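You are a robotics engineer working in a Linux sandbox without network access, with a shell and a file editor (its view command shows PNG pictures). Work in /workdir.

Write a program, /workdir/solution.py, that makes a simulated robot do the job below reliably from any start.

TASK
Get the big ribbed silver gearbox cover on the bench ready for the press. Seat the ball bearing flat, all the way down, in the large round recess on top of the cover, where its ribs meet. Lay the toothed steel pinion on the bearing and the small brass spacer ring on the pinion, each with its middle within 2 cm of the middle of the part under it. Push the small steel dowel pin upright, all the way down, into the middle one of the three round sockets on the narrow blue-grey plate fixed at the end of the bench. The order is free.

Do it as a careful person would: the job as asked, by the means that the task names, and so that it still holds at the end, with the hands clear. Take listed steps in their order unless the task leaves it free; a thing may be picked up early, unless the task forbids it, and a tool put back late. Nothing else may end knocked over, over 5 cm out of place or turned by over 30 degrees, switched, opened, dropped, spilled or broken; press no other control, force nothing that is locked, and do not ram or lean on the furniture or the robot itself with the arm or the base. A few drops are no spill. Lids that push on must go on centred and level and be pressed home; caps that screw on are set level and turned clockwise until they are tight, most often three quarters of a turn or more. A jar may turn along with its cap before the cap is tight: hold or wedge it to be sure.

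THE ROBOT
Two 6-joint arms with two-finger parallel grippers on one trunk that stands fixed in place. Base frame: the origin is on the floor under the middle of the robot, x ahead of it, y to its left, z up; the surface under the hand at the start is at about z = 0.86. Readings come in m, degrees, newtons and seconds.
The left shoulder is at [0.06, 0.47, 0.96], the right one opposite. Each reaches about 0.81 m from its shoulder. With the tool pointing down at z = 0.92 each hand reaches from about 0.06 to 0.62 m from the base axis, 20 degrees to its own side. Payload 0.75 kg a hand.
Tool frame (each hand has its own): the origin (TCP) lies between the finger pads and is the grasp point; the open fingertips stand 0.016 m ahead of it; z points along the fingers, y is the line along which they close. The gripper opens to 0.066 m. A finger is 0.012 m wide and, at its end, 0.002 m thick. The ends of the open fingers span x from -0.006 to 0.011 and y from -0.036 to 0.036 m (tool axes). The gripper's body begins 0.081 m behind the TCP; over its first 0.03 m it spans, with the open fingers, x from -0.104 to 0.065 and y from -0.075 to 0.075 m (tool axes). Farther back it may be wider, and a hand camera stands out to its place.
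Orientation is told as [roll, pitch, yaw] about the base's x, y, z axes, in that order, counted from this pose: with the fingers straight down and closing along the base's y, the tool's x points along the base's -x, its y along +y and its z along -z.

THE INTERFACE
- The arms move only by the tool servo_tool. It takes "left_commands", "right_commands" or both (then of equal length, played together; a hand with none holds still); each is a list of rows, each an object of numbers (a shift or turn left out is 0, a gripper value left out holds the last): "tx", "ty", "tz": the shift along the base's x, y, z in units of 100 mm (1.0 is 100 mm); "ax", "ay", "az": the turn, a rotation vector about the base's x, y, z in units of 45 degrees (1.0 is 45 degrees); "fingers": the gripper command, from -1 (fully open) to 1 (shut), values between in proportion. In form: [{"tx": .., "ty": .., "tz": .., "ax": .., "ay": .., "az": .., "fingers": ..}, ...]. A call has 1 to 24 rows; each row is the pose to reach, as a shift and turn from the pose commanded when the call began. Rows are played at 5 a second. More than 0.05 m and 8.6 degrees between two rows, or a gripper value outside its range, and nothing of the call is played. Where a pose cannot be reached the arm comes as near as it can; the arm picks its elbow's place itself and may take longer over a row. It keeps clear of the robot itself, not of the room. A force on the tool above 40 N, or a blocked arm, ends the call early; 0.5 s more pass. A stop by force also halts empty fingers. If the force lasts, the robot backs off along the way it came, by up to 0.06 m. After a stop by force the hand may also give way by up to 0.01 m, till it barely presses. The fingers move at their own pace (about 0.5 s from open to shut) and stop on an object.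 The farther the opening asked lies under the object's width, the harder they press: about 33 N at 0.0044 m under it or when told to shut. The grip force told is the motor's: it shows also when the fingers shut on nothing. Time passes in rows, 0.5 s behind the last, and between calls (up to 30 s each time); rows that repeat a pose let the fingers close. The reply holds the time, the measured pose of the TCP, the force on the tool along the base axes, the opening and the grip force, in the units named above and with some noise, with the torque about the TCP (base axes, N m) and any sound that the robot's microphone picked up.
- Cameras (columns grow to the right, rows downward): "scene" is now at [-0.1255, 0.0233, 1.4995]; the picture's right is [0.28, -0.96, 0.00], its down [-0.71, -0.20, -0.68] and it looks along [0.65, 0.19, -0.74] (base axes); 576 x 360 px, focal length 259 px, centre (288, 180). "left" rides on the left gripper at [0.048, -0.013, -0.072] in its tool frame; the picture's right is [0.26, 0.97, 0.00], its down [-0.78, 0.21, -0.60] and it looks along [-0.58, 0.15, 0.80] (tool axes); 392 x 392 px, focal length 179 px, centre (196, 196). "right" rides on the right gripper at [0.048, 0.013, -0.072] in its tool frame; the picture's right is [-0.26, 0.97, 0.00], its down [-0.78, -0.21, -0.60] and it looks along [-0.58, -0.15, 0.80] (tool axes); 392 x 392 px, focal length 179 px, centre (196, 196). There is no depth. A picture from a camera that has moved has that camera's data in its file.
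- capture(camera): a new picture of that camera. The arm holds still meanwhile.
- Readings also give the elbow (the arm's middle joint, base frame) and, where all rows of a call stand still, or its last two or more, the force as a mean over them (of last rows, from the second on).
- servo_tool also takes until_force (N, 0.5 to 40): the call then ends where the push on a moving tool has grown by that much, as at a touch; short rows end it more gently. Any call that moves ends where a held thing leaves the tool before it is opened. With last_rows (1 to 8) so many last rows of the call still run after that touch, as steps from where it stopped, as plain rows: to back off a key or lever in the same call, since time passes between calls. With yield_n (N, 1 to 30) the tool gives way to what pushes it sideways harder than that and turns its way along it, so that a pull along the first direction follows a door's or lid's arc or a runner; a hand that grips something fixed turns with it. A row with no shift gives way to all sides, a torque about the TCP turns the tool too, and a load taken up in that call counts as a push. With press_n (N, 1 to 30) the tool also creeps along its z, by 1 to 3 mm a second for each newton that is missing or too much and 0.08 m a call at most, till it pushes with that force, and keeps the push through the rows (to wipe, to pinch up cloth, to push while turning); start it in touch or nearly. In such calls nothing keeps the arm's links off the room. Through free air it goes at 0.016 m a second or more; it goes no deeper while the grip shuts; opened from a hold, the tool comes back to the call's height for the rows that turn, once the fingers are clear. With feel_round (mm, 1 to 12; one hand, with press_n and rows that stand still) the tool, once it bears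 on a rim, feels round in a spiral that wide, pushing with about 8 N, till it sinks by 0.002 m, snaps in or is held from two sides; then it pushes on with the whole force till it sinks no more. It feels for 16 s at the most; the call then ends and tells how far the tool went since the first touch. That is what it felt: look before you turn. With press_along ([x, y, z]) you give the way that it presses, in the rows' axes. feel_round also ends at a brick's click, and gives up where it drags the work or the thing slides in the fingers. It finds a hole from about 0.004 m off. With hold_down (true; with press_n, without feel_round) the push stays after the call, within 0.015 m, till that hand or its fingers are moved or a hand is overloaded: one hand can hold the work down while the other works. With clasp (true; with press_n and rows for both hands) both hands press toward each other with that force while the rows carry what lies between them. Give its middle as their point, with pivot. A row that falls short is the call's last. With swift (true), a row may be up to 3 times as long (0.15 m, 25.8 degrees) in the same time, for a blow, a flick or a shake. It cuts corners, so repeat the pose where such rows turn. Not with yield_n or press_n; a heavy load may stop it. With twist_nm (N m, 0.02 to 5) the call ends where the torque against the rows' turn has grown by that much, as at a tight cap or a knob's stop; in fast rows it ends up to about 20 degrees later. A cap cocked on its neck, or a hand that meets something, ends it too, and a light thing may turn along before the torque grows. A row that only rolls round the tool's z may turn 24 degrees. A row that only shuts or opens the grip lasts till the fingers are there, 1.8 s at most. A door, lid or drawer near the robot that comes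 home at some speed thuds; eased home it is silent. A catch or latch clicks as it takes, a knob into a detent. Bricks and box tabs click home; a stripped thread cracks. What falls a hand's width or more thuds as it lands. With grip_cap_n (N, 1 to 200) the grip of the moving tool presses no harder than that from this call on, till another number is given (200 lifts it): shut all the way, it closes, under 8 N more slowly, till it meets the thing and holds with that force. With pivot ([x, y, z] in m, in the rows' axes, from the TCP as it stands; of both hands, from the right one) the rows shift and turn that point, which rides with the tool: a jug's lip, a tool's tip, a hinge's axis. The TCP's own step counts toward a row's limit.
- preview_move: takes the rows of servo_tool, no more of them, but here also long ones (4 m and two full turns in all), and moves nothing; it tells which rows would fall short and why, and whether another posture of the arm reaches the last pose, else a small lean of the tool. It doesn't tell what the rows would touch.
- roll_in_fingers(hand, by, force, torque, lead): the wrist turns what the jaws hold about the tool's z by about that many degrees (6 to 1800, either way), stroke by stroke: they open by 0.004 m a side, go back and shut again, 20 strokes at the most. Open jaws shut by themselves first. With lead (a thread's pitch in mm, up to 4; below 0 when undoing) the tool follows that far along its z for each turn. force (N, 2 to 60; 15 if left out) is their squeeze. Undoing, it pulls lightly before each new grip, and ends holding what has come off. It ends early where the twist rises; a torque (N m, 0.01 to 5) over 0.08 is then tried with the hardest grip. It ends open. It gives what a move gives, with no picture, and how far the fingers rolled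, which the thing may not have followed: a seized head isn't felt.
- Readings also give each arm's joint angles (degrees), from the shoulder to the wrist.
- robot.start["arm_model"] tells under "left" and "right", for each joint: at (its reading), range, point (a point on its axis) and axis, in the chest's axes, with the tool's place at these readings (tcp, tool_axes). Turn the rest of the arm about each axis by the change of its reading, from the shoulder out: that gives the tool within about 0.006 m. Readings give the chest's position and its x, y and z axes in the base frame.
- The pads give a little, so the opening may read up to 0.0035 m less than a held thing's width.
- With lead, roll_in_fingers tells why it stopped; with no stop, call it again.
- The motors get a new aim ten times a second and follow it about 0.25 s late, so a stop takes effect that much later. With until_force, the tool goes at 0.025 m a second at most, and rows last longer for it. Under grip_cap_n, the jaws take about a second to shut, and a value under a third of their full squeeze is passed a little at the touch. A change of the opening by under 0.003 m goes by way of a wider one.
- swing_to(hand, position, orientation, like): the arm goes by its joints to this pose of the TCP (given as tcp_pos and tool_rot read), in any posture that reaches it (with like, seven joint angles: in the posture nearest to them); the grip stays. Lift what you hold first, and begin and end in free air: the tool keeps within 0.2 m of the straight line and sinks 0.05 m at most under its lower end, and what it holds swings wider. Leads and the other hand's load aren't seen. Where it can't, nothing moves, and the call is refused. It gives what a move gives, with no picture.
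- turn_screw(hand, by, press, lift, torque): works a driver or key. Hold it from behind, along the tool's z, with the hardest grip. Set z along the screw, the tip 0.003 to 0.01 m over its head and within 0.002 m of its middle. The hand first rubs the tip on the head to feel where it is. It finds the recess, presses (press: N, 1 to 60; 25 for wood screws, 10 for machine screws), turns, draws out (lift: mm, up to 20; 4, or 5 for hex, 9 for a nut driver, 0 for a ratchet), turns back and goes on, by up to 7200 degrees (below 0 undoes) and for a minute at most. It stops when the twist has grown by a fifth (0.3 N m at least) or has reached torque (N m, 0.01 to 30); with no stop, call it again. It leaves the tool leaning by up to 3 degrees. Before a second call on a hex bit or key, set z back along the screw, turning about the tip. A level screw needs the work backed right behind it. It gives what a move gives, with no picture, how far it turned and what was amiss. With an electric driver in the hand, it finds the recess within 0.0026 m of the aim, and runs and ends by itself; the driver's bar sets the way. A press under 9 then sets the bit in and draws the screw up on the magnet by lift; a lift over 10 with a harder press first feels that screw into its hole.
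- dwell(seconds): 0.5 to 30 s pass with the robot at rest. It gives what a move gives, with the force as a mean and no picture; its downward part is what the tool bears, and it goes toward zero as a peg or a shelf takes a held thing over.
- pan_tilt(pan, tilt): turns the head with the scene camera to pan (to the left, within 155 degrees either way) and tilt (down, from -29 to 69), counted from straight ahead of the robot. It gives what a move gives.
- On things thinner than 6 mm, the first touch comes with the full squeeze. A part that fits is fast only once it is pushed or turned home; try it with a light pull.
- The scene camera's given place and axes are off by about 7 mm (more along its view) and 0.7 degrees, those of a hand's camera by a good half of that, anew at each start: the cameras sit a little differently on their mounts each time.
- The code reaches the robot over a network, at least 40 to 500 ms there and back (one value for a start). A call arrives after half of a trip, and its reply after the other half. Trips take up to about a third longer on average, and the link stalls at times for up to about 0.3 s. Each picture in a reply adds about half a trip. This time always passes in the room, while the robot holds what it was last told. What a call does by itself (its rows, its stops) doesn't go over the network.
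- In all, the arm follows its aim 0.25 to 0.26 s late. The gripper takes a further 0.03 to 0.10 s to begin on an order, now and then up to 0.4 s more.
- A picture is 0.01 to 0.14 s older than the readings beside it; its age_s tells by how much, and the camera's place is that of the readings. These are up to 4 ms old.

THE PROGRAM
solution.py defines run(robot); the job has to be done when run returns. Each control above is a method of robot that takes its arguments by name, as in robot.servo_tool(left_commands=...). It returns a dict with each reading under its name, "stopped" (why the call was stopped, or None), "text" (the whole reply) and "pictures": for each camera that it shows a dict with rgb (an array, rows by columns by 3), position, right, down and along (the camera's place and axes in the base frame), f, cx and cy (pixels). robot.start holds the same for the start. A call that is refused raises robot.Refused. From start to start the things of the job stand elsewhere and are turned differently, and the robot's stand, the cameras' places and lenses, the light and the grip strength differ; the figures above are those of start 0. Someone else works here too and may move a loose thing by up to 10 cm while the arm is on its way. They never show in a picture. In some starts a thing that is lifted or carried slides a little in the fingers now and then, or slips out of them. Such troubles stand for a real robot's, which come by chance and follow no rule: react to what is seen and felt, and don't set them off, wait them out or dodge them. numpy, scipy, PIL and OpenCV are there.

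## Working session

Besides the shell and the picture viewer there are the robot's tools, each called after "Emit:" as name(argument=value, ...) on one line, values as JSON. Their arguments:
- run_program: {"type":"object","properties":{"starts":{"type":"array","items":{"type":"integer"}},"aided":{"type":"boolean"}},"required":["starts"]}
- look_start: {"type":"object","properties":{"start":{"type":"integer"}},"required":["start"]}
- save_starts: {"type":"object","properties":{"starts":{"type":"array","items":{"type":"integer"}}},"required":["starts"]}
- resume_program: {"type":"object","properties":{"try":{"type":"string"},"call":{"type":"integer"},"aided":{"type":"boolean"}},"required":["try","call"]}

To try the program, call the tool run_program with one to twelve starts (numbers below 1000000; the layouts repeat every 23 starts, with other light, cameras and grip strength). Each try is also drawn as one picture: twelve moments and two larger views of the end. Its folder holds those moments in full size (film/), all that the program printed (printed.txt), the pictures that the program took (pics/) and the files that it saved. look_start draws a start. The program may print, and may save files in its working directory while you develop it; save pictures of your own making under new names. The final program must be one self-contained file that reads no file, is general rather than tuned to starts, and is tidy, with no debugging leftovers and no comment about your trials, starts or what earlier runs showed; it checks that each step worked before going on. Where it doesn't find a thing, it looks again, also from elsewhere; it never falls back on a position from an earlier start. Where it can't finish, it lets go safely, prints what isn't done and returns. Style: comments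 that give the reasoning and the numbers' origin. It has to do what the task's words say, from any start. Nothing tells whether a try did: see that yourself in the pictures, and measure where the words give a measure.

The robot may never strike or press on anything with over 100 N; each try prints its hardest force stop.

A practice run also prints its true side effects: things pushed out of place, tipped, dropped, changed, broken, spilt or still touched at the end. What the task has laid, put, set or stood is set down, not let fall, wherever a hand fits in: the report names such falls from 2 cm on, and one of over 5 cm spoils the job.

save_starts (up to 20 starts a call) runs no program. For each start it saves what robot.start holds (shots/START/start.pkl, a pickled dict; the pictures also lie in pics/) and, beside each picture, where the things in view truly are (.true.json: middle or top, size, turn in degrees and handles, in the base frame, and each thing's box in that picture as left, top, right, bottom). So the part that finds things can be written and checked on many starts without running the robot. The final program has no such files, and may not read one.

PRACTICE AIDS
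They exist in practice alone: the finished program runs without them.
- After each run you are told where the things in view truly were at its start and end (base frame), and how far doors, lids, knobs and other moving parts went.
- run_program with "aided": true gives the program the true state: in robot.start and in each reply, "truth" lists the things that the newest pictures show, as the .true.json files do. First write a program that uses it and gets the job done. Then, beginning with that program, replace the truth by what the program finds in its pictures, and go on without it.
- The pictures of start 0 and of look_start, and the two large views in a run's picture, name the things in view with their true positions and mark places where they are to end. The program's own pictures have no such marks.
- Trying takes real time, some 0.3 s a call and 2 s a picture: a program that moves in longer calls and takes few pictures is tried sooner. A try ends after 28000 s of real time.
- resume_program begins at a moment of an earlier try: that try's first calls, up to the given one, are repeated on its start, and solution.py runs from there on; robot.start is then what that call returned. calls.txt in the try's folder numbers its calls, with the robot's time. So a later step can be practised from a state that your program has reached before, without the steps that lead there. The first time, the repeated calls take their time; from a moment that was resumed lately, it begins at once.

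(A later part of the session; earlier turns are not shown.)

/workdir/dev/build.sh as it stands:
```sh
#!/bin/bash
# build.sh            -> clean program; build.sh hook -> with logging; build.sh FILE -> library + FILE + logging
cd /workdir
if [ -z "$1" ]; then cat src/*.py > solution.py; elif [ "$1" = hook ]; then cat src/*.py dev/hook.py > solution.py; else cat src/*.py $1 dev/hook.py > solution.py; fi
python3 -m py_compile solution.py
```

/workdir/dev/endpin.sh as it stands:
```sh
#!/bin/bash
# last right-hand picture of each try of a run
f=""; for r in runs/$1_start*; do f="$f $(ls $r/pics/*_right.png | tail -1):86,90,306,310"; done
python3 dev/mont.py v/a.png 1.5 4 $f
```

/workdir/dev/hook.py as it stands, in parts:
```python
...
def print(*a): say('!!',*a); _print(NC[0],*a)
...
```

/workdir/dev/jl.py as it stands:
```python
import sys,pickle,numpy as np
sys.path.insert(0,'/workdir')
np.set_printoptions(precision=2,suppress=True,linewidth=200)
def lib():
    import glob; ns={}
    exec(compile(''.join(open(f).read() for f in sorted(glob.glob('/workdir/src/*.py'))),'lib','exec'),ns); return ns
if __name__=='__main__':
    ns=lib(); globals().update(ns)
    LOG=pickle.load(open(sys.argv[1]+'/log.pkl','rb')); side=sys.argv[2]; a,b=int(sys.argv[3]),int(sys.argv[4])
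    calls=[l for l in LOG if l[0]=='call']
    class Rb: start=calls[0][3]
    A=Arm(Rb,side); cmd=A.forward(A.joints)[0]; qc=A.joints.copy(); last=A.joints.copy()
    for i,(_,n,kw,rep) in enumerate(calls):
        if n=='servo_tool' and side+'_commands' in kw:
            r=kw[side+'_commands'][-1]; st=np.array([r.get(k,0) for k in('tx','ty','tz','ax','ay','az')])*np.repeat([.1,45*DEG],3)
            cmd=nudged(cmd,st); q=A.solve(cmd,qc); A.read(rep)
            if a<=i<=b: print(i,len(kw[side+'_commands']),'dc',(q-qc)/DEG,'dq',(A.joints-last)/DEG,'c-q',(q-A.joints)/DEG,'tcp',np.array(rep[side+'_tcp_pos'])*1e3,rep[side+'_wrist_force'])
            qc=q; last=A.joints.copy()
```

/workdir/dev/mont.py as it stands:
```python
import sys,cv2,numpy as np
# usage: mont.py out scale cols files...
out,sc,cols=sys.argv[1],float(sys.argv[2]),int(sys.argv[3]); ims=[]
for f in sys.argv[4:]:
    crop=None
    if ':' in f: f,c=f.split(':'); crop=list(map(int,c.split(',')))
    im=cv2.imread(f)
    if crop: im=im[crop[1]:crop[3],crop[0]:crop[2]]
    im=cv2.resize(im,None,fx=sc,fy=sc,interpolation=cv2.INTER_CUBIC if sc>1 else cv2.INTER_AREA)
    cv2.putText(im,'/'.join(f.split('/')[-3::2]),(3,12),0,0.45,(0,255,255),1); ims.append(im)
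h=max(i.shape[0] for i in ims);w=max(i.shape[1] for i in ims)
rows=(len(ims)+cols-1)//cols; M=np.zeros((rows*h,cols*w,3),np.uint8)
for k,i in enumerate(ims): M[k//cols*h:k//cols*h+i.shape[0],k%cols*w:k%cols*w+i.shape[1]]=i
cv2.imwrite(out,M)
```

Emit:
run_program(starts=[200,201,202,203,204,205,206,207,208,209,210,211])

```text
start 200: the program ran to its end; ended at 331 s after 160 calls; force stops 0; side effects: none; picture: runs/043_start200/film.png
truly, at the start (base frame, m): ball bearing middle [0.285, 0.165, 0.868], turned -109.0 degrees; cover bearing seat top [0.57, 0.22, 0.911], turned -44.0 degrees; steel pinion middle [0.302, 0.327, 0.871], turned 58.0 degrees; twelve millimetre brass spacer middle [0.307, -0.111, 0.866], turned 113.0 degrees; dowel pin middle [0.445, -0.06, 0.866], turned -90.0 degrees; middle dowel socket top [0.63, -0.15, 0.868], turned -90.0 degrees; gearbox cover middle [0.575, 0.171, 0.895], turned -90.0 degrees; sponge middle [0.45, 0.55, 0.876]; upper bench drawer middle [0.439, 0.147, 0.713], slid to 0.0 (shut 0.0, open 0.38)
truly, at the end (base frame, m): ball bearing middle [0.57, 0.22, 0.92], turned -83.0 degrees; cover bearing seat top [0.57, 0.22, 0.911], turned -44.0 degrees; steel pinion middle [0.57, 0.22, 0.94], turned 69.0 degrees; twelve millimetre brass spacer middle [0.568, 0.219, 0.957], turned 163.0 degrees; middle dowel socket top [0.63, -0.15, 0.868], turned -90.0 degrees; sponge middle [0.45, 0.55, 0.876]
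truly, parts that move: upper bench drawer slides from 0 (shut) to 380 (open) mm: 0 at the start, 0 to 0 on the way, 0 at the end; gauge plunger slides from 0 (shut) to 35 (open) mm: -0 at the start, -0 to -0 on the way, -0 at the end; lower bench drawer slides from 0 (shut) to 380 (open) mm: 0 at the start, 0 to 0 on the way, 0 at the end
the pinion is not where it was
not done: nothing

start 201: the program ran to its end; ended at 369 s after 159 calls; force stops 0; side effects: none; picture: runs/043_start201/film.png
truly, at the start (base frame, m): ball bearing middle [0.338, 0.168, 0.868], turned 85.0 degrees; cover bearing seat top [0.57, 0.22, 0.911], turned -44.0 degrees; steel pinion middle [0.331, 0.413, 0.871], turned -72.0 degrees; twelve millimetre brass spacer middle [0.297, -0.072, 0.866], turned -28.0 degrees; dowel pin middle [0.445, -0.06, 0.866], turned -90.0 degrees; middle dowel socket top [0.63, -0.15, 0.868], turned -90.0 degrees; gearbox cover middle [0.575, 0.171, 0.895], turned -90.0 degrees; upper bench drawer middle [0.439, 0.147, 0.713], slid to 0.0 (shut 0.0, open 0.38)
truly, at the end (base frame, m): ball bearing middle [0.57, 0.22, 0.92], turned 99.0 degrees; cover bearing seat top [0.57, 0.22, 0.911], turned -44.0 degrees; steel pinion middle [0.571, 0.222, 0.94], turned -85.0 degrees; twelve millimetre brass spacer middle [0.57, 0.22, 0.957], turned 11.0 degrees; middle dowel socket top [0.63, -0.15, 0.868], turned -90.0 degrees; sponge middle [0.45, 0.55, 0.876]
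truly, parts that move: upper bench drawer slides from 0 (shut) to 380 (open) mm: 0 at the start, 0 to 0 on the way, 0 at the end; gauge plunger slides from 0 (shut) to 35 (open) mm: -0 at the start, -0 to -0 on the way, -0 at the end; lower bench drawer slides from 0 (shut) to 380 (open) mm: 0 at the start, 0 to 0 on the way, 0 at the end
the ball bearing is not where it was
not done: nothing

start 202: the program ran to its end; ended at 309 s after 151 calls; force stops 0; side effects: none; picture: runs/043_start202/film.png
truly, at the start (base frame, m): ball bearing middle [0.3, 0.12, 0.868], turned 179.0 degrees; cover bearing seat top [0.57, 0.22, 0.911], turned -44.0 degrees; steel pinion middle [0.327, 0.336, 0.871], turned -123.0 degrees; twelve millimetre brass spacer middle [0.358, -0.001, 0.866], turned -23.0 degrees; dowel pin middle [0.445, -0.06, 0.866], turned -90.0 degrees; middle dowel socket top [0.63, -0.15, 0.868], turned -90.0 degrees; gearbox cover middle [0.575, 0.171, 0.895], turned -90.0 degrees; sponge middle [0.45, 0.55, 0.876]; upper bench drawer middle [0.439, 0.147, 0.713], slid to 0.0 (shut 0.0, open 0.38)
truly, at the end (base frame, m): ball bearing middle [0.57, 0.22, 0.92], turned -151.0 degrees; cover bearing seat top [0.57, 0.22, 0.911], turned -44.0 degrees; steel pinion middle [0.57, 0.219, 0.94], turned -122.0 degrees; twelve millimetre brass spacer middle [0.567, 0.221, 0.957], turned 2.0 degrees; middle dowel socket top [0.63, -0.15, 0.868], turned -90.0 degrees; sponge middle [0.45, 0.55, 0.876]
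truly, parts that move: upper bench drawer slides from 0 (shut) to 380 (open) mm: 0 at the start, 0 to 0 on the way, 0 at the end; gauge plunger slides from 0 (shut) to 35 (open) mm: -0 at the start, -0 to -0 on the way, -0 at the end; lower bench drawer slides from 0 (shut) to 380 (open) mm: 0 at the start, 0 to 0 on the way, 0 at the end
not done: nothing

start 203: the program ran to its end; ended at 557 s after 261 calls; force stops 0; side effects: none; picture: runs/043_start203/film.png
truly, at the start (base frame, m): ball bearing middle [0.233, 0.11, 0.868], turned 160.0 degrees; cover bearing seat top [0.52, 0.22, 0.911], turned -44.0 degrees; steel pinion middle [0.279, 0.347, 0.871], turned 125.0 degrees; twelve millimetre brass spacer middle [0.281, -0.09, 0.866], turned 21.0 degrees; dowel pin middle [0.395, -0.06, 0.866], turned -90.0 degrees; middle dowel socket top [0.58, -0.15, 0.868], turned -90.0 degrees; gearbox cover middle [0.525, 0.171, 0.895], turned -90.0 degrees; upper bench drawer middle [0.389, 0.147, 0.713], slid to 0.0 (shut 0.0, open 0.38)
truly, at the end (base frame, m): ball bearing middle [0.52, 0.22, 0.92], turned -166.0 degrees; cover bearing seat top [0.52, 0.22, 0.911], turned -44.0 degrees; steel pinion middle [0.52, 0.22, 0.94], turned 127.0 degrees; twelve millimetre brass spacer middle [0.519, 0.221, 0.957], turned 74.0 degrees; middle dowel socket top [0.58, -0.15, 0.868], turned -90.0 degrees; sponge middle [0.4, 0.55, 0.876]; gauge plunger middle [0.7, 0.58, 1.006], slid to -0.0 (shut 0.0, open 0.035)
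truly, parts that move: upper bench drawer slides from 0 (shut) to 380 (open) mm: 0 at the start, 0 to 0 on the way, 0 at the end; gauge plunger slides from 0 (shut) to 35 (open) mm: -0 at the start, -0 to -0 on the way, -0 at the end; lower bench drawer slides from 0 (shut) to 380 (open) mm: 0 at the start, 0 to 0 on the way, 0 at the end
the left arm was stopped: stopped in row 8 (left hand): the held thing left the tool; the commanded pose is now the measured one
the left arm was stopped: stopped in row 8 (left hand): the held thing left the tool; the commanded pose is now the measured one
the right arm was stopped: stopped in row 8 (right hand): the held thing left the tool; the commanded pose is now the measured one
the right arm was stopped: stopped in row 1 (right hand): the held thing left the tool; the commanded pose is now the measured one
not done: nothing

start 204: the program ran to its end; ended at 369 s after 148 calls; force stops 0; side effects: none; picture: runs/043_start204/film.png
truly, at the start (base frame, m): ball bearing middle [0.335, 0.173, 0.868], turned 10.0 degrees; cover bearing seat top [0.57, 0.22, 0.911], turned -44.0 degrees; steel pinion middle [0.356, 0.293, 0.871], turned 119.0 degrees; twelve millimetre brass spacer middle [0.315, -0.006, 0.866], turned 96.0 degrees; dowel pin middle [0.445, -0.06, 0.866], turned -90.0 degrees; middle dowel socket top [0.63, -0.15, 0.868], turned -90.0 degrees; gearbox cover middle [0.575, 0.171, 0.895], turned -90.0 degrees; upper bench drawer middle [0.439, 0.147, 0.713], slid to 0.0 (shut 0.0, open 0.38)
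truly, at the end (base frame, m): ball bearing middle [0.57, 0.22, 0.92], turned 33.0 degrees; cover bearing seat top [0.57, 0.22, 0.911], turned -44.0 degrees; steel pinion middle [0.572, 0.22, 0.94], turned 126.0 degrees; twelve millimetre brass spacer middle [0.571, 0.22, 0.957], turned 132.0 degrees; middle dowel socket top [0.63, -0.15, 0.868], turned -90.0 degrees; sponge middle [0.45, 0.55, 0.876]
truly, parts that move: upper bench drawer slides from 0 (shut) to 380 (open) mm: 0 at the start, 0 to 0 on the way, 0 at the end; gauge plunger slides from 0 (shut) to 35 (open) mm: -0 at the start, -0 to -0 on the way, -0 at the end; lower bench drawer slides from 0 (shut) to 380 (open) mm: 0 at the start, 0 to 0 on the way, 0 at the end
not done: nothing

start 205: the program ran to its end; ended at 533 s after 266 calls; force stops 0; side effects: none; picture: runs/043_start205/film.png
truly, at the start (base frame, m): ball bearing middle [0.355, 0.2, 0.868], turned 64.0 degrees; cover bearing seat top [0.57, 0.22, 0.911], turned -44.0 degrees; steel pinion middle [0.301, 0.31, 0.871], turned 160.0 degrees; twelve millimetre brass spacer middle [0.315, 0.082, 0.866], turned 105.0 degrees; dowel pin middle [0.445, -0.06, 0.866], turned -90.0 degrees; middle dowel socket top [0.63, -0.15, 0.868], turned -90.0 degrees; gearbox cover middle [0.575, 0.171, 0.895], turned -90.0 degrees; upper bench drawer middle [0.439, 0.147, 0.713], slid to 0.0 (shut 0.0, open 0.38); sponge middle [0.45, 0.55, 0.876]
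truly, at the end (base frame, m): ball bearing middle [0.57, 0.22, 0.92], turned 78.0 degrees; cover bearing seat top [0.57, 0.22, 0.911], turned -44.0 degrees; steel pinion middle [0.57, 0.22, 0.94], turned 162.0 degrees; twelve millimetre brass spacer middle [0.57, 0.221, 0.957], turned -75.0 degrees; middle dowel socket top [0.63, -0.15, 0.868], turned -90.0 degrees; sponge middle [0.45, 0.55, 0.876]
truly, parts that move: upper bench drawer slides from 0 (shut) to 380 (open) mm: 0 at the start, 0 to 0 on the way, 0 at the end; gauge plunger slides from 0 (shut) to 35 (open) mm: -0 at the start, -0 to -0 on the way, -0 at the end; lower bench drawer slides from 0 (shut) to 380 (open) mm: 0 at the start, 0 to 0 on the way, 0 at the end
the left arm was stopped: stopped in row 8 (left hand): the held thing left the tool; the commanded pose is now the measured one
the left arm was stopped: stopped in row 12 (left hand): the held thing left the tool; the commanded pose is now the measured one
the left arm was stopped: stopped in row 9 (left hand): the held thing left the tool; the commanded pose is now the measured one
the left arm was stopped: stopped in row 10 (left hand): the held thing left the tool; the commanded pose is now the measured one
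the left arm was stopped: stopped in row 9 (left hand): the held thing left the tool; the commanded pose is now the measured one
not done: nothing

start 206: the program ran to its end; ended at 312 s after 144 calls; force stops 0; side effects: none; picture: runs/043_start206/film.png
truly, at the start (base frame, m): ball bearing middle [0.309, 0.205, 0.868], turned -169.0 degrees; cover bearing seat top [0.52, 0.22, 0.911], turned -44.0 degrees; steel pinion middle [0.29, 0.337, 0.871], turned 141.0 degrees; twelve millimetre brass spacer middle [0.237, 0.038, 0.866], turned -64.0 degrees; dowel pin middle [0.395, -0.06, 0.866], turned -90.0 degrees; middle dowel socket top [0.58, -0.15, 0.868], turned -90.0 degrees; gearbox cover middle [0.525, 0.171, 0.895], turned -90.0 degrees; upper bench drawer middle [0.389, 0.147, 0.713], slid to 0.0 (shut 0.0, open 0.38); sponge middle [0.4, 0.55, 0.876]
truly, at the end (base frame, m): ball bearing middle [0.52, 0.22, 0.92], turned -152.0 degrees; cover bearing seat top [0.52, 0.22, 0.911], turned -44.0 degrees; steel pinion middle [0.521, 0.22, 0.94], turned 144.0 degrees; twelve millimetre brass spacer middle [0.518, 0.221, 0.957], turned -20.0 degrees; middle dowel socket top [0.58, -0.15, 0.868], turned -90.0 degrees; sponge middle [0.4, 0.55, 0.876]; gauge plunger middle [0.7, 0.58, 1.006], slid to -0.0 (shut 0.0, open 0.035)
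truly, parts that move: upper bench drawer slides from 0 (shut) to 380 (open) mm: 0 at the start, 0 to 0 on the way, 0 at the end; gauge plunger slides from 0 (shut) to 35 (open) mm: -0 at the start, -0 to -0 on the way, -0 at the end; lower bench drawer slides from 0 (shut) to 380 (open) mm: 0 at the start, 0 to 0 on the way, 0 at the end
not done: nothing

start 207: the program ran to its end; ended at 407 s after 194 calls; force stops 0; side effects: none; picture: runs/043_start207/film.png
truly, at the start (base frame, m): ball bearing middle [0.365, 0.076, 0.868], turned -93.0 degrees; cover bearing seat top [0.57, 0.22, 0.911], turned -44.0 degrees; steel pinion middle [0.34, 0.35, 0.871], turned 103.0 degrees; twelve millimetre brass spacer middle [0.277, -0.049, 0.866], turned 42.0 degrees; dowel pin middle [0.445, -0.06, 0.866], turned -90.0 degrees; middle dowel socket top [0.63, -0.15, 0.868], turned -90.0 degrees; gearbox cover middle [0.575, 0.171, 0.895], turned -90.0 degrees; upper bench drawer middle [0.439, 0.147, 0.713], slid to 0.0 (shut 0.0, open 0.38); sponge middle [0.45, 0.55, 0.876]
truly, at the end (base frame, m): ball bearing middle [0.57, 0.22, 0.92], turned -68.0 degrees; cover bearing seat top [0.57, 0.22, 0.911], turned -44.0 degrees; steel pinion middle [0.569, 0.219, 0.94], turned 104.0 degrees; twelve millimetre brass spacer middle [0.569, 0.219, 0.957], turned 106.0 degrees; middle dowel socket top [0.63, -0.15, 0.868], turned -90.0 degrees; sponge middle [0.45, 0.55, 0.876]
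truly, parts that move: upper bench drawer slides from 0 (shut) to 380 (open) mm: 0 at the start, 0 to 0 on the way, 0 at the end; gauge plunger slides from 0 (shut) to 35 (open) mm: -0 at the start, -0 to -0 on the way, -0 at the end; lower bench drawer slides from 0 (shut) to 380 (open) mm: 0 at the start, 0 to 0 on the way, 0 at the end
the left arm was stopped: stopped in row 8 (left hand): the held thing left the tool; the commanded pose is now the measured one
the dowel pin is not where it was
not done: nothing

start 208: the program ran to its end; ended at 428 s after 201 calls; force stops 0; side effects: none; picture: runs/043_start208/film.png
truly, at the start (base frame, m): ball bearing middle [0.322, 0.22, 0.868], turned 26.0 degrees; cover bearing seat top [0.57, 0.22, 0.911], turned -44.0 degrees; steel pinion middle [0.338, 0.368, 0.871], turned 29.0 degrees; twelve millimetre brass spacer middle [0.299, 0.039, 0.866], turned -108.0 degrees; dowel pin middle [0.445, -0.06, 0.866], turned -90.0 degrees; middle dowel socket top [0.63, -0.15, 0.868], turned -90.0 degrees; gearbox cover middle [0.575, 0.171, 0.895], turned -90.0 degrees; sponge middle [0.45, 0.55, 0.876]
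truly, at the end (base frame, m): ball bearing middle [0.57, 0.22, 0.92], turned 44.0 degrees; cover bearing seat top [0.57, 0.22, 0.911], turned -44.0 degrees; steel pinion middle [0.569, 0.22, 0.94], turned 24.0 degrees; twelve millimetre brass spacer middle [0.568, 0.221, 0.957], turned -73.0 degrees; middle dowel socket top [0.63, -0.15, 0.868], turned -90.0 degrees; sponge middle [0.45, 0.55, 0.876]
truly, parts that move: upper bench drawer slides from 0 (shut) to 380 (open) mm: 0 at the start, 0 to 0 on the way, 0 at the end; gauge plunger slides from 0 (shut) to 35 (open) mm: -0 at the start, -0 to -0 on the way, -0 at the end; lower bench drawer slides from 0 (shut) to 380 (open) mm: 0 at the start, 0 to 0 on the way, 0 at the end
not done: nothing

start 209: the program ran to its end; ended at 527 s after 225 calls; force stops 0; side effects: none; picture: runs/043_start209/film.png
truly, at the start (base frame, m): ball bearing middle [0.353, 0.206, 0.868], turned -180.0 degrees; cover bearing seat top [0.57, 0.22, 0.911], turned -44.0 degrees; steel pinion middle [0.327, 0.375, 0.871], turned -58.0 degrees; twelve millimetre brass spacer middle [0.362, 0.034, 0.866], turned 144.0 degrees; dowel pin middle [0.445, -0.06, 0.866], turned -90.0 degrees; middle dowel socket top [0.63, -0.15, 0.868], turned -90.0 degrees; gearbox cover middle [0.575, 0.171, 0.895], turned -90.0 degrees; sponge middle [0.45, 0.55, 0.876]; upper bench drawer middle [0.439, 0.147, 0.713], slid to 0.0 (shut 0.0, open 0.38)
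truly, at the end (base frame, m): ball bearing middle [0.57, 0.22, 0.92], turned -159.0 degrees; cover bearing seat top [0.57, 0.22, 0.911], turned -44.0 degrees; steel pinion middle [0.57, 0.22, 0.94], turned -65.0 degrees; twelve millimetre brass spacer middle [0.57, 0.22, 0.957], turned 74.0 degrees; middle dowel socket top [0.63, -0.15, 0.868], turned -90.0 degrees; sponge middle [0.45, 0.55, 0.876]
truly, parts that move: upper bench drawer slides from 0 (shut) to 380 (open) mm: 0 at the start, 0 to 0 on the way, 0 at the end; gauge plunger slides from 0 (shut) to 35 (open) mm: -0 at the start, -0 to -0 on the way, -0 at the end; lower bench drawer slides from 0 (shut) to 380 (open) mm: 0 at the start, 0 to 0 on the way, 0 at the end
the ball bearing is not where it was
the left arm was stopped: stopped in row 14 (left hand): the held thing left the tool; the commanded pose is now the measured one
not done: nothing

start 210: the program ran to its end; ended at 337 s after 173 calls; force stops 0; side effects: none; picture: runs/043_start210/film.png
truly, at the start (base frame, m): ball bearing middle [0.327, 0.259, 0.868], turned 85.0 degrees; cover bearing seat top [0.57, 0.27, 0.911], turned -44.0 degrees; steel pinion middle [0.349, 0.402, 0.871], turned -180.0 degrees; twelve millimetre brass spacer middle [0.359, 0.133, 0.866], turned 136.0 degrees; dowel pin middle [0.445, -0.01, 0.866], turned -90.0 degrees; middle dowel socket top [0.63, -0.1, 0.868], turned -90.0 degrees; gearbox cover middle [0.575, 0.221, 0.895], turned -90.0 degrees; sponge middle [0.45, 0.6, 0.876]
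truly, at the end (base frame, m): ball bearing middle [0.57, 0.27, 0.92], turned 105.0 degrees; cover bearing seat top [0.57, 0.27, 0.911], turned -44.0 degrees; steel pinion middle [0.57, 0.27, 0.94], turned 167.0 degrees; twelve millimetre brass spacer middle [0.569, 0.27, 0.957], turned 165.0 degrees; middle dowel socket top [0.63, -0.1, 0.868], turned -90.0 degrees; sponge middle [0.45, 0.6, 0.876]
truly, parts that move: upper bench drawer slides from 0 (shut) to 380 (open) mm: 0 at the start, 0 to 0 on the way, 0 at the end; gauge plunger slides from 0 (shut) to 35 (open) mm: -0 at the start, -0 to -0 on the way, -0 at the end; lower bench drawer slides from 0 (shut) to 380 (open) mm: 0 at the start, 0 to 0 on the way, 0 at the end
the pinion is not where it was
not done: nothing

start 211: the program ran to its end; ended at 298 s after 146 calls; force stops 0; side effects: none; picture: runs/043_start211/film.png
truly, at the start (base frame, m): ball bearing middle [0.338, 0.128, 0.868], turned -37.0 degrees; cover bearing seat top [0.57, 0.22, 0.911], turned -44.0 degrees; steel pinion middle [0.328, 0.323, 0.871], turned 11.0 degrees; twelve millimetre brass spacer middle [0.368, 0.006, 0.866], turned -16.0 degrees; dowel pin middle [0.445, -0.06, 0.866], turned -90.0 degrees; middle dowel socket top [0.63, -0.15, 0.868], turned -90.0 degrees; gearbox cover middle [0.575, 0.171, 0.895], turned -90.0 degrees
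truly, at the end (base frame, m): ball bearing middle [0.57, 0.22, 0.92], turned -16.0 degrees; cover bearing seat top [0.57, 0.22, 0.911], turned -44.0 degrees; steel pinion middle [0.57, 0.22, 0.94], turned 15.0 degrees; twelve millimetre brass spacer middle [0.568, 0.22, 0.957], turned 20.0 degrees; middle dowel socket top [0.63, -0.15, 0.868], turned -90.0 degrees; sponge middle [0.45, 0.55, 0.876]
truly, parts that move: upper bench drawer slides from 0 (shut) to 380 (open) mm: 0 at the start, 0 to 0 on the way, 0 at the end; gauge plunger slides from 0 (shut) to 35 (open) mm: -0 at the start, -0 to -0 on the way, -0 at the end; lower bench drawer slides from 0 (shut) to 380 (open) mm: 0 at the start, 0 to 0 on the way, 0 at the end
not done: nothing
```

```bash
cd /workdir; dev/endpin.sh 043
```

```text
(no output)
```

View /workdir/v/a.png

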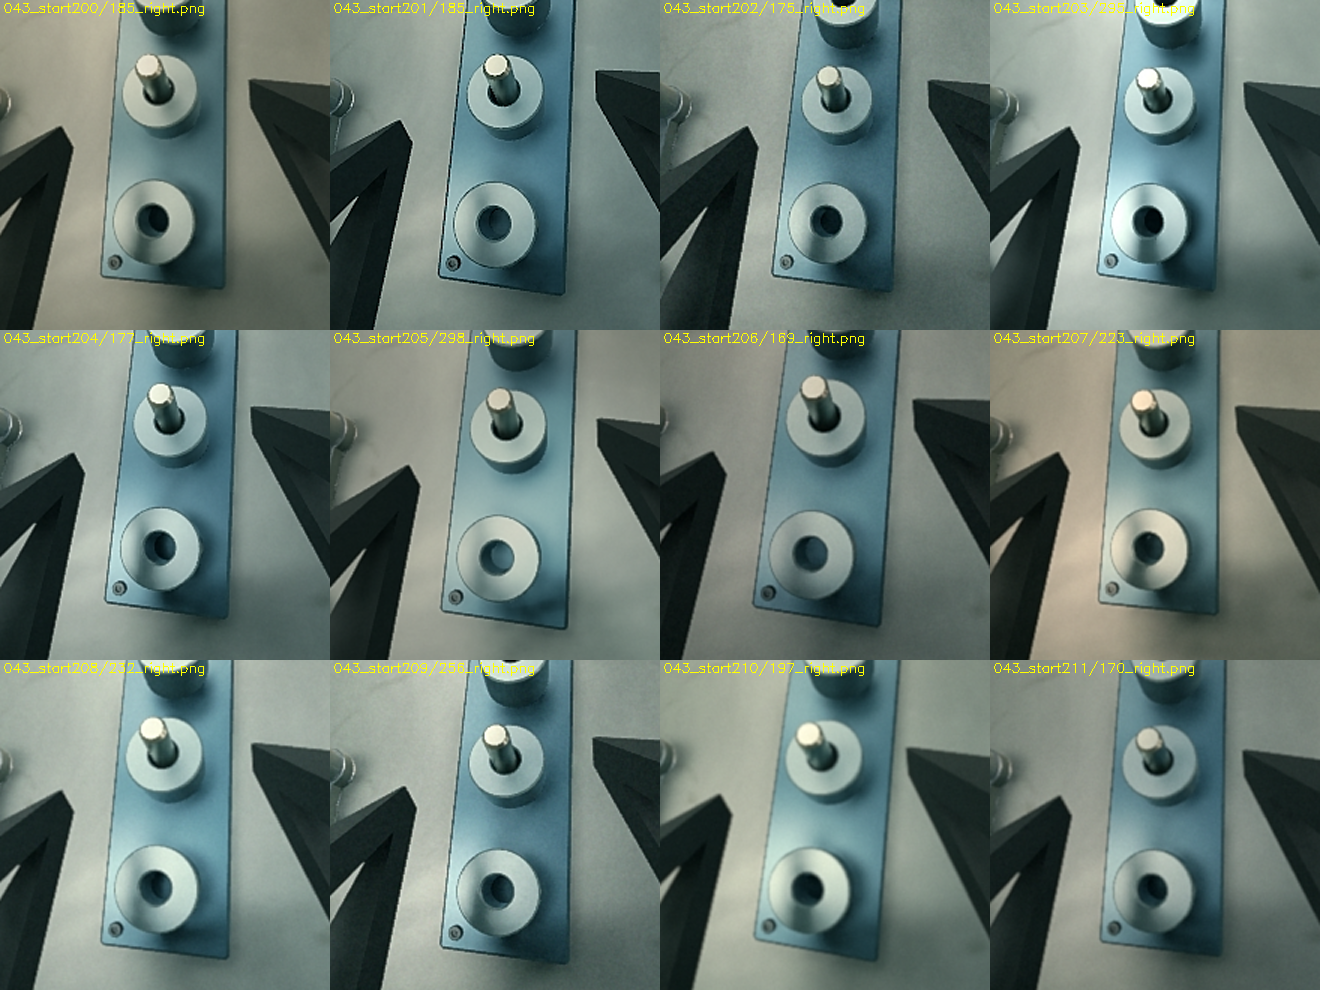

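View /workdir/runs/043_start205/film.png

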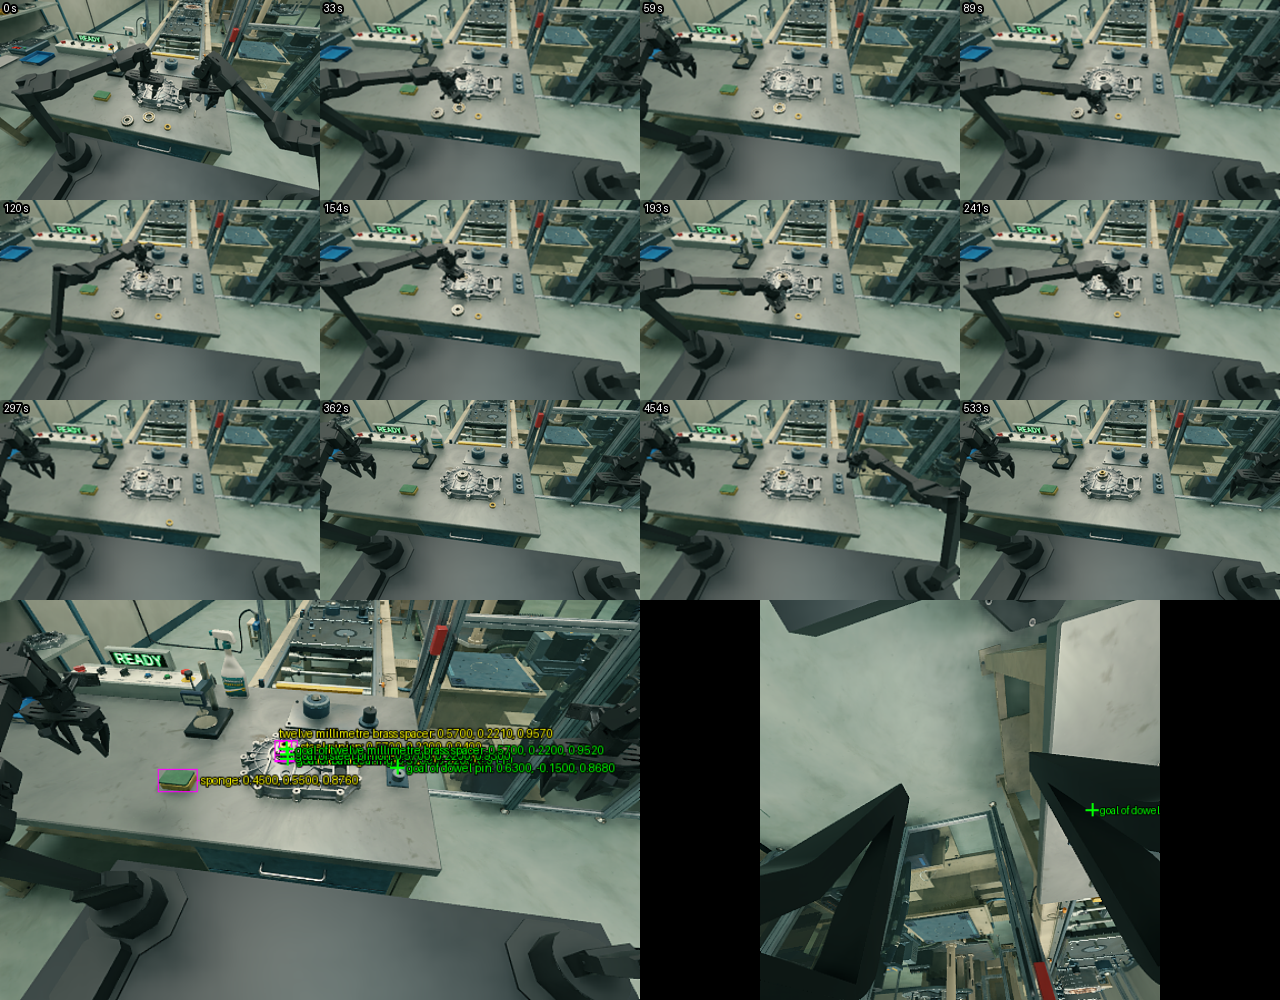

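```bash
cd /workdir; cp solution.py dev/good043.py; dev/build.sh hook; cat dev/sl.py
```

```text
from jl import *
import glob
N={'ball bearing':'B','steel pinion':'P','twelve millimetre brass spacer':'S','dowel pin':'D'}
for r in sorted(glob.glob('runs/0[23]*_start*/log.pkl')):
    if r[5:8] in('032','031','027','028'): continue
    try: LOG=[l for l in pickle.load(open(r,'rb')) if l[0]=='call']
    except Exception: continue
    for i,l in enumerate(LOG):
        if 'left the tool' in (l[3].get('stopped') or ''):
            side='left' if 'left_commands' in l[2] else 'right'
            j=max(k for k in range(i) if LOG[k][1]=='servo_tool' and LOG[k][2].get(side+'_commands',[{}])[0].get('fingers')==1)
            w=LOG[j][3][side+'_grip_width']; name='dowel pin' if w<.015 or w>.045 else 'ball bearing' if w<.023 else 'steel pinion' if w<.03 else 'twelve millimetre brass spacer'
            p0=np.array(LOG[j][3][side+'_tcp_pos']); p=np.array(l[3][side+'_tcp_pos'])
            T=next((t for m in LOG[i+1:] if m[1]=='capture' for t in m[3].get('truth') or [] if t['name']==name),{})
            print(r[5:-8].ljust(13),N[name],'call +%d'%(i-j),l[3]['stopped'][11:17],'rows',len(l[2][side+'_commands']),'dt %.1f'%(l[3]['t']-LOG[j][3]['t']),np.round((p-p0)*1e3),'at',np.round(p*1e3),T.get('centre'),T.get('tilt'))
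```

Emit:
run_program(starts=[203,205,209], aided=true)

```text
start 203: the program ran to its end; ended at 286 s after 138 calls; force stops 0; side effects: none; picture: runs/044_start203/film.png
truly, at the start (base frame, m): ball bearing middle [0.233, 0.11, 0.868], turned 160.0 degrees; cover bearing seat top [0.52, 0.22, 0.911], turned -44.0 degrees; steel pinion middle [0.279, 0.347, 0.871], turned 125.0 degrees; twelve millimetre brass spacer middle [0.281, -0.09, 0.866], turned 21.0 degrees; dowel pin middle [0.395, -0.06, 0.866], turned -90.0 degrees; middle dowel socket top [0.58, -0.15, 0.868], turned -90.0 degrees; gearbox cover middle [0.525, 0.171, 0.895], turned -90.0 degrees; upper bench drawer middle [0.389, 0.147, 0.713], slid to 0.0 (shut 0.0, open 0.38)
truly, at the end (base frame, m): ball bearing middle [0.52, 0.22, 0.92], turned -167.0 degrees; cover bearing seat top [0.52, 0.22, 0.911], turned -44.0 degrees; steel pinion middle [0.52, 0.22, 0.94], turned 127.0 degrees; twelve millimetre brass spacer middle [0.52, 0.221, 0.957], turned 71.0 degrees; middle dowel socket top [0.58, -0.15, 0.868], turned -90.0 degrees; sponge middle [0.4, 0.55, 0.876]; gauge plunger middle [0.7, 0.58, 1.006], slid to -0.0 (shut 0.0, open 0.035)
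truly, parts that move: upper bench drawer slides from 0 (shut) to 380 (open) mm: 0 at the start, 0 to 0 on the way, 0 at the end; gauge plunger slides from 0 (shut) to 35 (open) mm: -0 at the start, -0 to -0 on the way, -0 at the end; lower bench drawer slides from 0 (shut) to 380 (open) mm: 0 at the start, 0 to 0 on the way, 0 at the end
138 not done: nothing
calls 138 t 286 cpu 34

start 205: the program ran to its end; ended at 292 s after 145 calls; force stops 0; side effects: none; picture: runs/044_start205/film.png
truly, at the start (base frame, m): ball bearing middle [0.355, 0.2, 0.868], turned 64.0 degrees; cover bearing seat top [0.57, 0.22, 0.911], turned -44.0 degrees; steel pinion middle [0.301, 0.31, 0.871], turned 160.0 degrees; twelve millimetre brass spacer middle [0.315, 0.082, 0.866], turned 105.0 degrees; dowel pin middle [0.445, -0.06, 0.866], turned -90.0 degrees; middle dowel socket top [0.63, -0.15, 0.868], turned -90.0 degrees; gearbox cover middle [0.575, 0.171, 0.895], turned -90.0 degrees; upper bench drawer middle [0.439, 0.147, 0.713], slid to 0.0 (shut 0.0, open 0.38); sponge middle [0.45, 0.55, 0.876]
truly, at the end (base frame, m): ball bearing middle [0.57, 0.22, 0.92], turned 86.0 degrees; cover bearing seat top [0.57, 0.22, 0.911], turned -44.0 degrees; steel pinion middle [0.57, 0.22, 0.94], turned 164.0 degrees; twelve millimetre brass spacer middle [0.57, 0.221, 0.957], turned 133.0 degrees; middle dowel socket top [0.63, -0.15, 0.868], turned -90.0 degrees; sponge middle [0.45, 0.55, 0.876]
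truly, parts that move: upper bench drawer slides from 0 (shut) to 380 (open) mm: 0 at the start, 0 to 0 on the way, 0 at the end; gauge plunger slides from 0 (shut) to 35 (open) mm: -0 at the start, -0 to -0 on the way, -0 at the end; lower bench drawer slides from 0 (shut) to 380 (open) mm: 0 at the start, 0 to 0 on the way, 0 at the end
145 not done: nothing
calls 145 t 292 cpu 35

start 209: the program ran to its end; ended at 372 s after 157 calls; force stops 0; side effects: none; picture: runs/044_start209/film.png
truly, at the start (base frame, m): ball bearing middle [0.353, 0.206, 0.868], turned -180.0 degrees; cover bearing seat top [0.57, 0.22, 0.911], turned -44.0 degrees; steel pinion middle [0.327, 0.375, 0.871], turned -58.0 degrees; twelve millimetre brass spacer middle [0.362, 0.034, 0.866], turned 144.0 degrees; dowel pin middle [0.445, -0.06, 0.866], turned -90.0 degrees; middle dowel socket top [0.63, -0.15, 0.868], turned -90.0 degrees; gearbox cover middle [0.575, 0.171, 0.895], turned -90.0 degrees; sponge middle [0.45, 0.55, 0.876]; upper bench drawer middle [0.439, 0.147, 0.713], slid to 0.0 (shut 0.0, open 0.38)
truly, at the end (base frame, m): ball bearing middle [0.57, 0.22, 0.92], turned -161.0 degrees; cover bearing seat top [0.57, 0.22, 0.911], turned -44.0 degrees; steel pinion middle [0.569, 0.22, 0.94], turned -61.0 degrees; twelve millimetre brass spacer middle [0.568, 0.218, 0.957], turned 170.0 degrees; middle dowel socket top [0.63, -0.15, 0.868], turned -90.0 degrees; sponge middle [0.45, 0.55, 0.876]
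truly, parts that move: upper bench drawer slides from 0 (shut) to 380 (open) mm: 0 at the start, 0 to 0 on the way, 0 at the end; gauge plunger slides from 0 (shut) to 35 (open) mm: -0 at the start, -0 to -0 on the way, -0 at the end; lower bench drawer slides from 0 (shut) to 380 (open) mm: 0 at the start, 0 to 0 on the way, 0 at the end
157 not done: nothing
calls 157 t 372 cpu 34
```

```bash
cd /workdir; cp dev/good043.py solution.py; ls runs/043_start205/pics/*left.png | xargs -n1 basename | tr '\n' ' '; python3 - <<'E'
import glob,json,cv2,numpy as np
fs=sorted(glob.glob('runs/043_start205/pics/*_left.png'))
out=[]
for f in fs:
    im=cv2.imread(f).astype(int); y=((im[...,2]-im[...,0])>60)[100:300,100:300].sum()
    if y>1200: out.append(f+':76,76,316,316')
print(len(out)); open('/tmp/l','w').write(' '.join(out[:18]))
E
python3 dev/mont.py v/a.png 0.9 6 $(cat /tmp/l)
```

```text
000_left.png 008_left.png 011_left.png 016_left.png 019_left.png 034_left.png 036_left.png 041_left.png 045_left.png 051_left.png 055_left.png 061_left.png 065_left.png 071_left.png 073_left.png 074_left.png 077_left.png 081_left.png 085_left.png 091_left.png 102_left.png 103_left.png 105_left.png 110_left.png 113_left.png 118_left.png 120_left.png 122_left.png 124_left.png 130_left.png 132_left.png 133_left.png 136_left.png 140_left.png 143_left.png 150_left.png 161_left.png 162_left.png 165_left.png 169_left.png 172_left.png 179_left.png 190_left.png 191_left.png 193_left.png 199_left.png 202_left.png 210_left.png 222_left.png 223_left.png 225_left.png 230_left.png 233_left.png 239_left.png 241_left.png 249_left.png 251_left.png 256_left.png 302_left.png 303_left.png 13
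```

View /workdir/v/a.png

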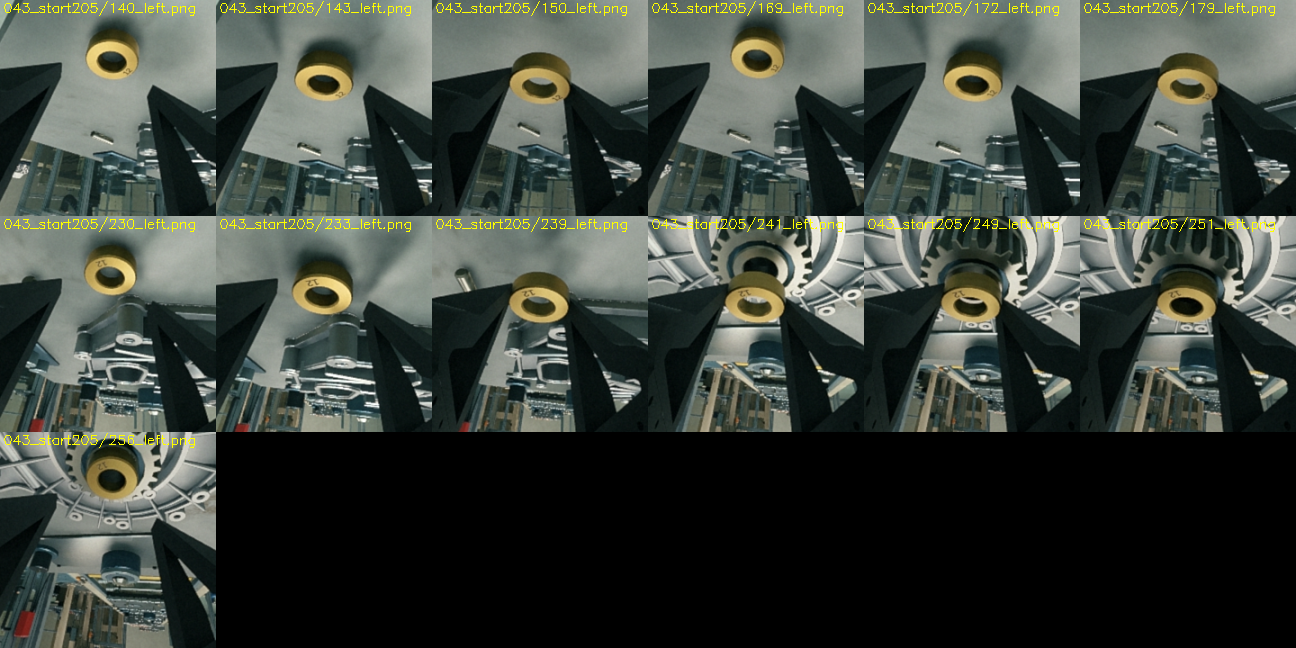

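```bash
cd /workdir; p=runs/043_start205/pics; python3 dev/mont.py v/a.png 0.8 5 $p/193_left.png $p/199_left.png $p/202_left.png $p/210_left.png $p/225_left.png
```

```text
(no output)
```

View /workdir/v/a.png

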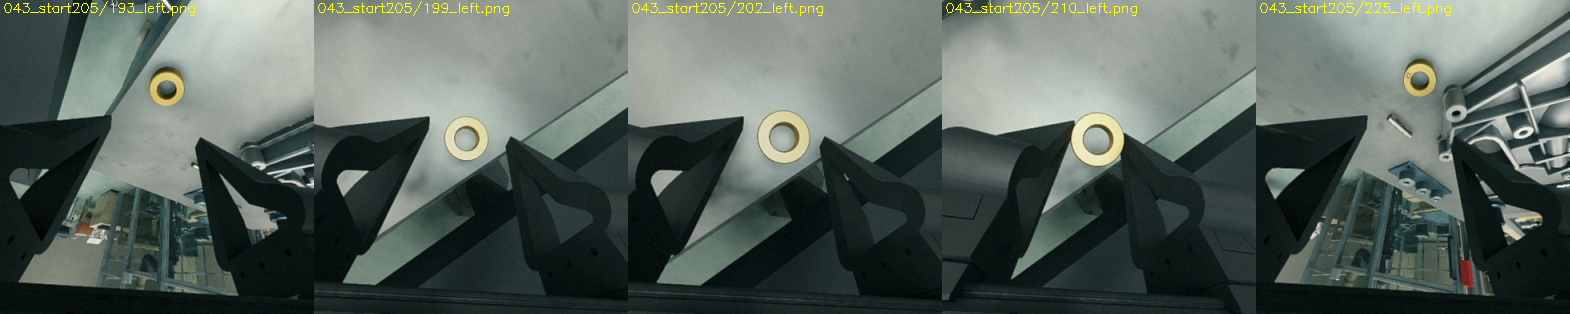

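```bash
cd /workdir; cmp solution.py dev/good043.py && echo same
```

```text
same
```

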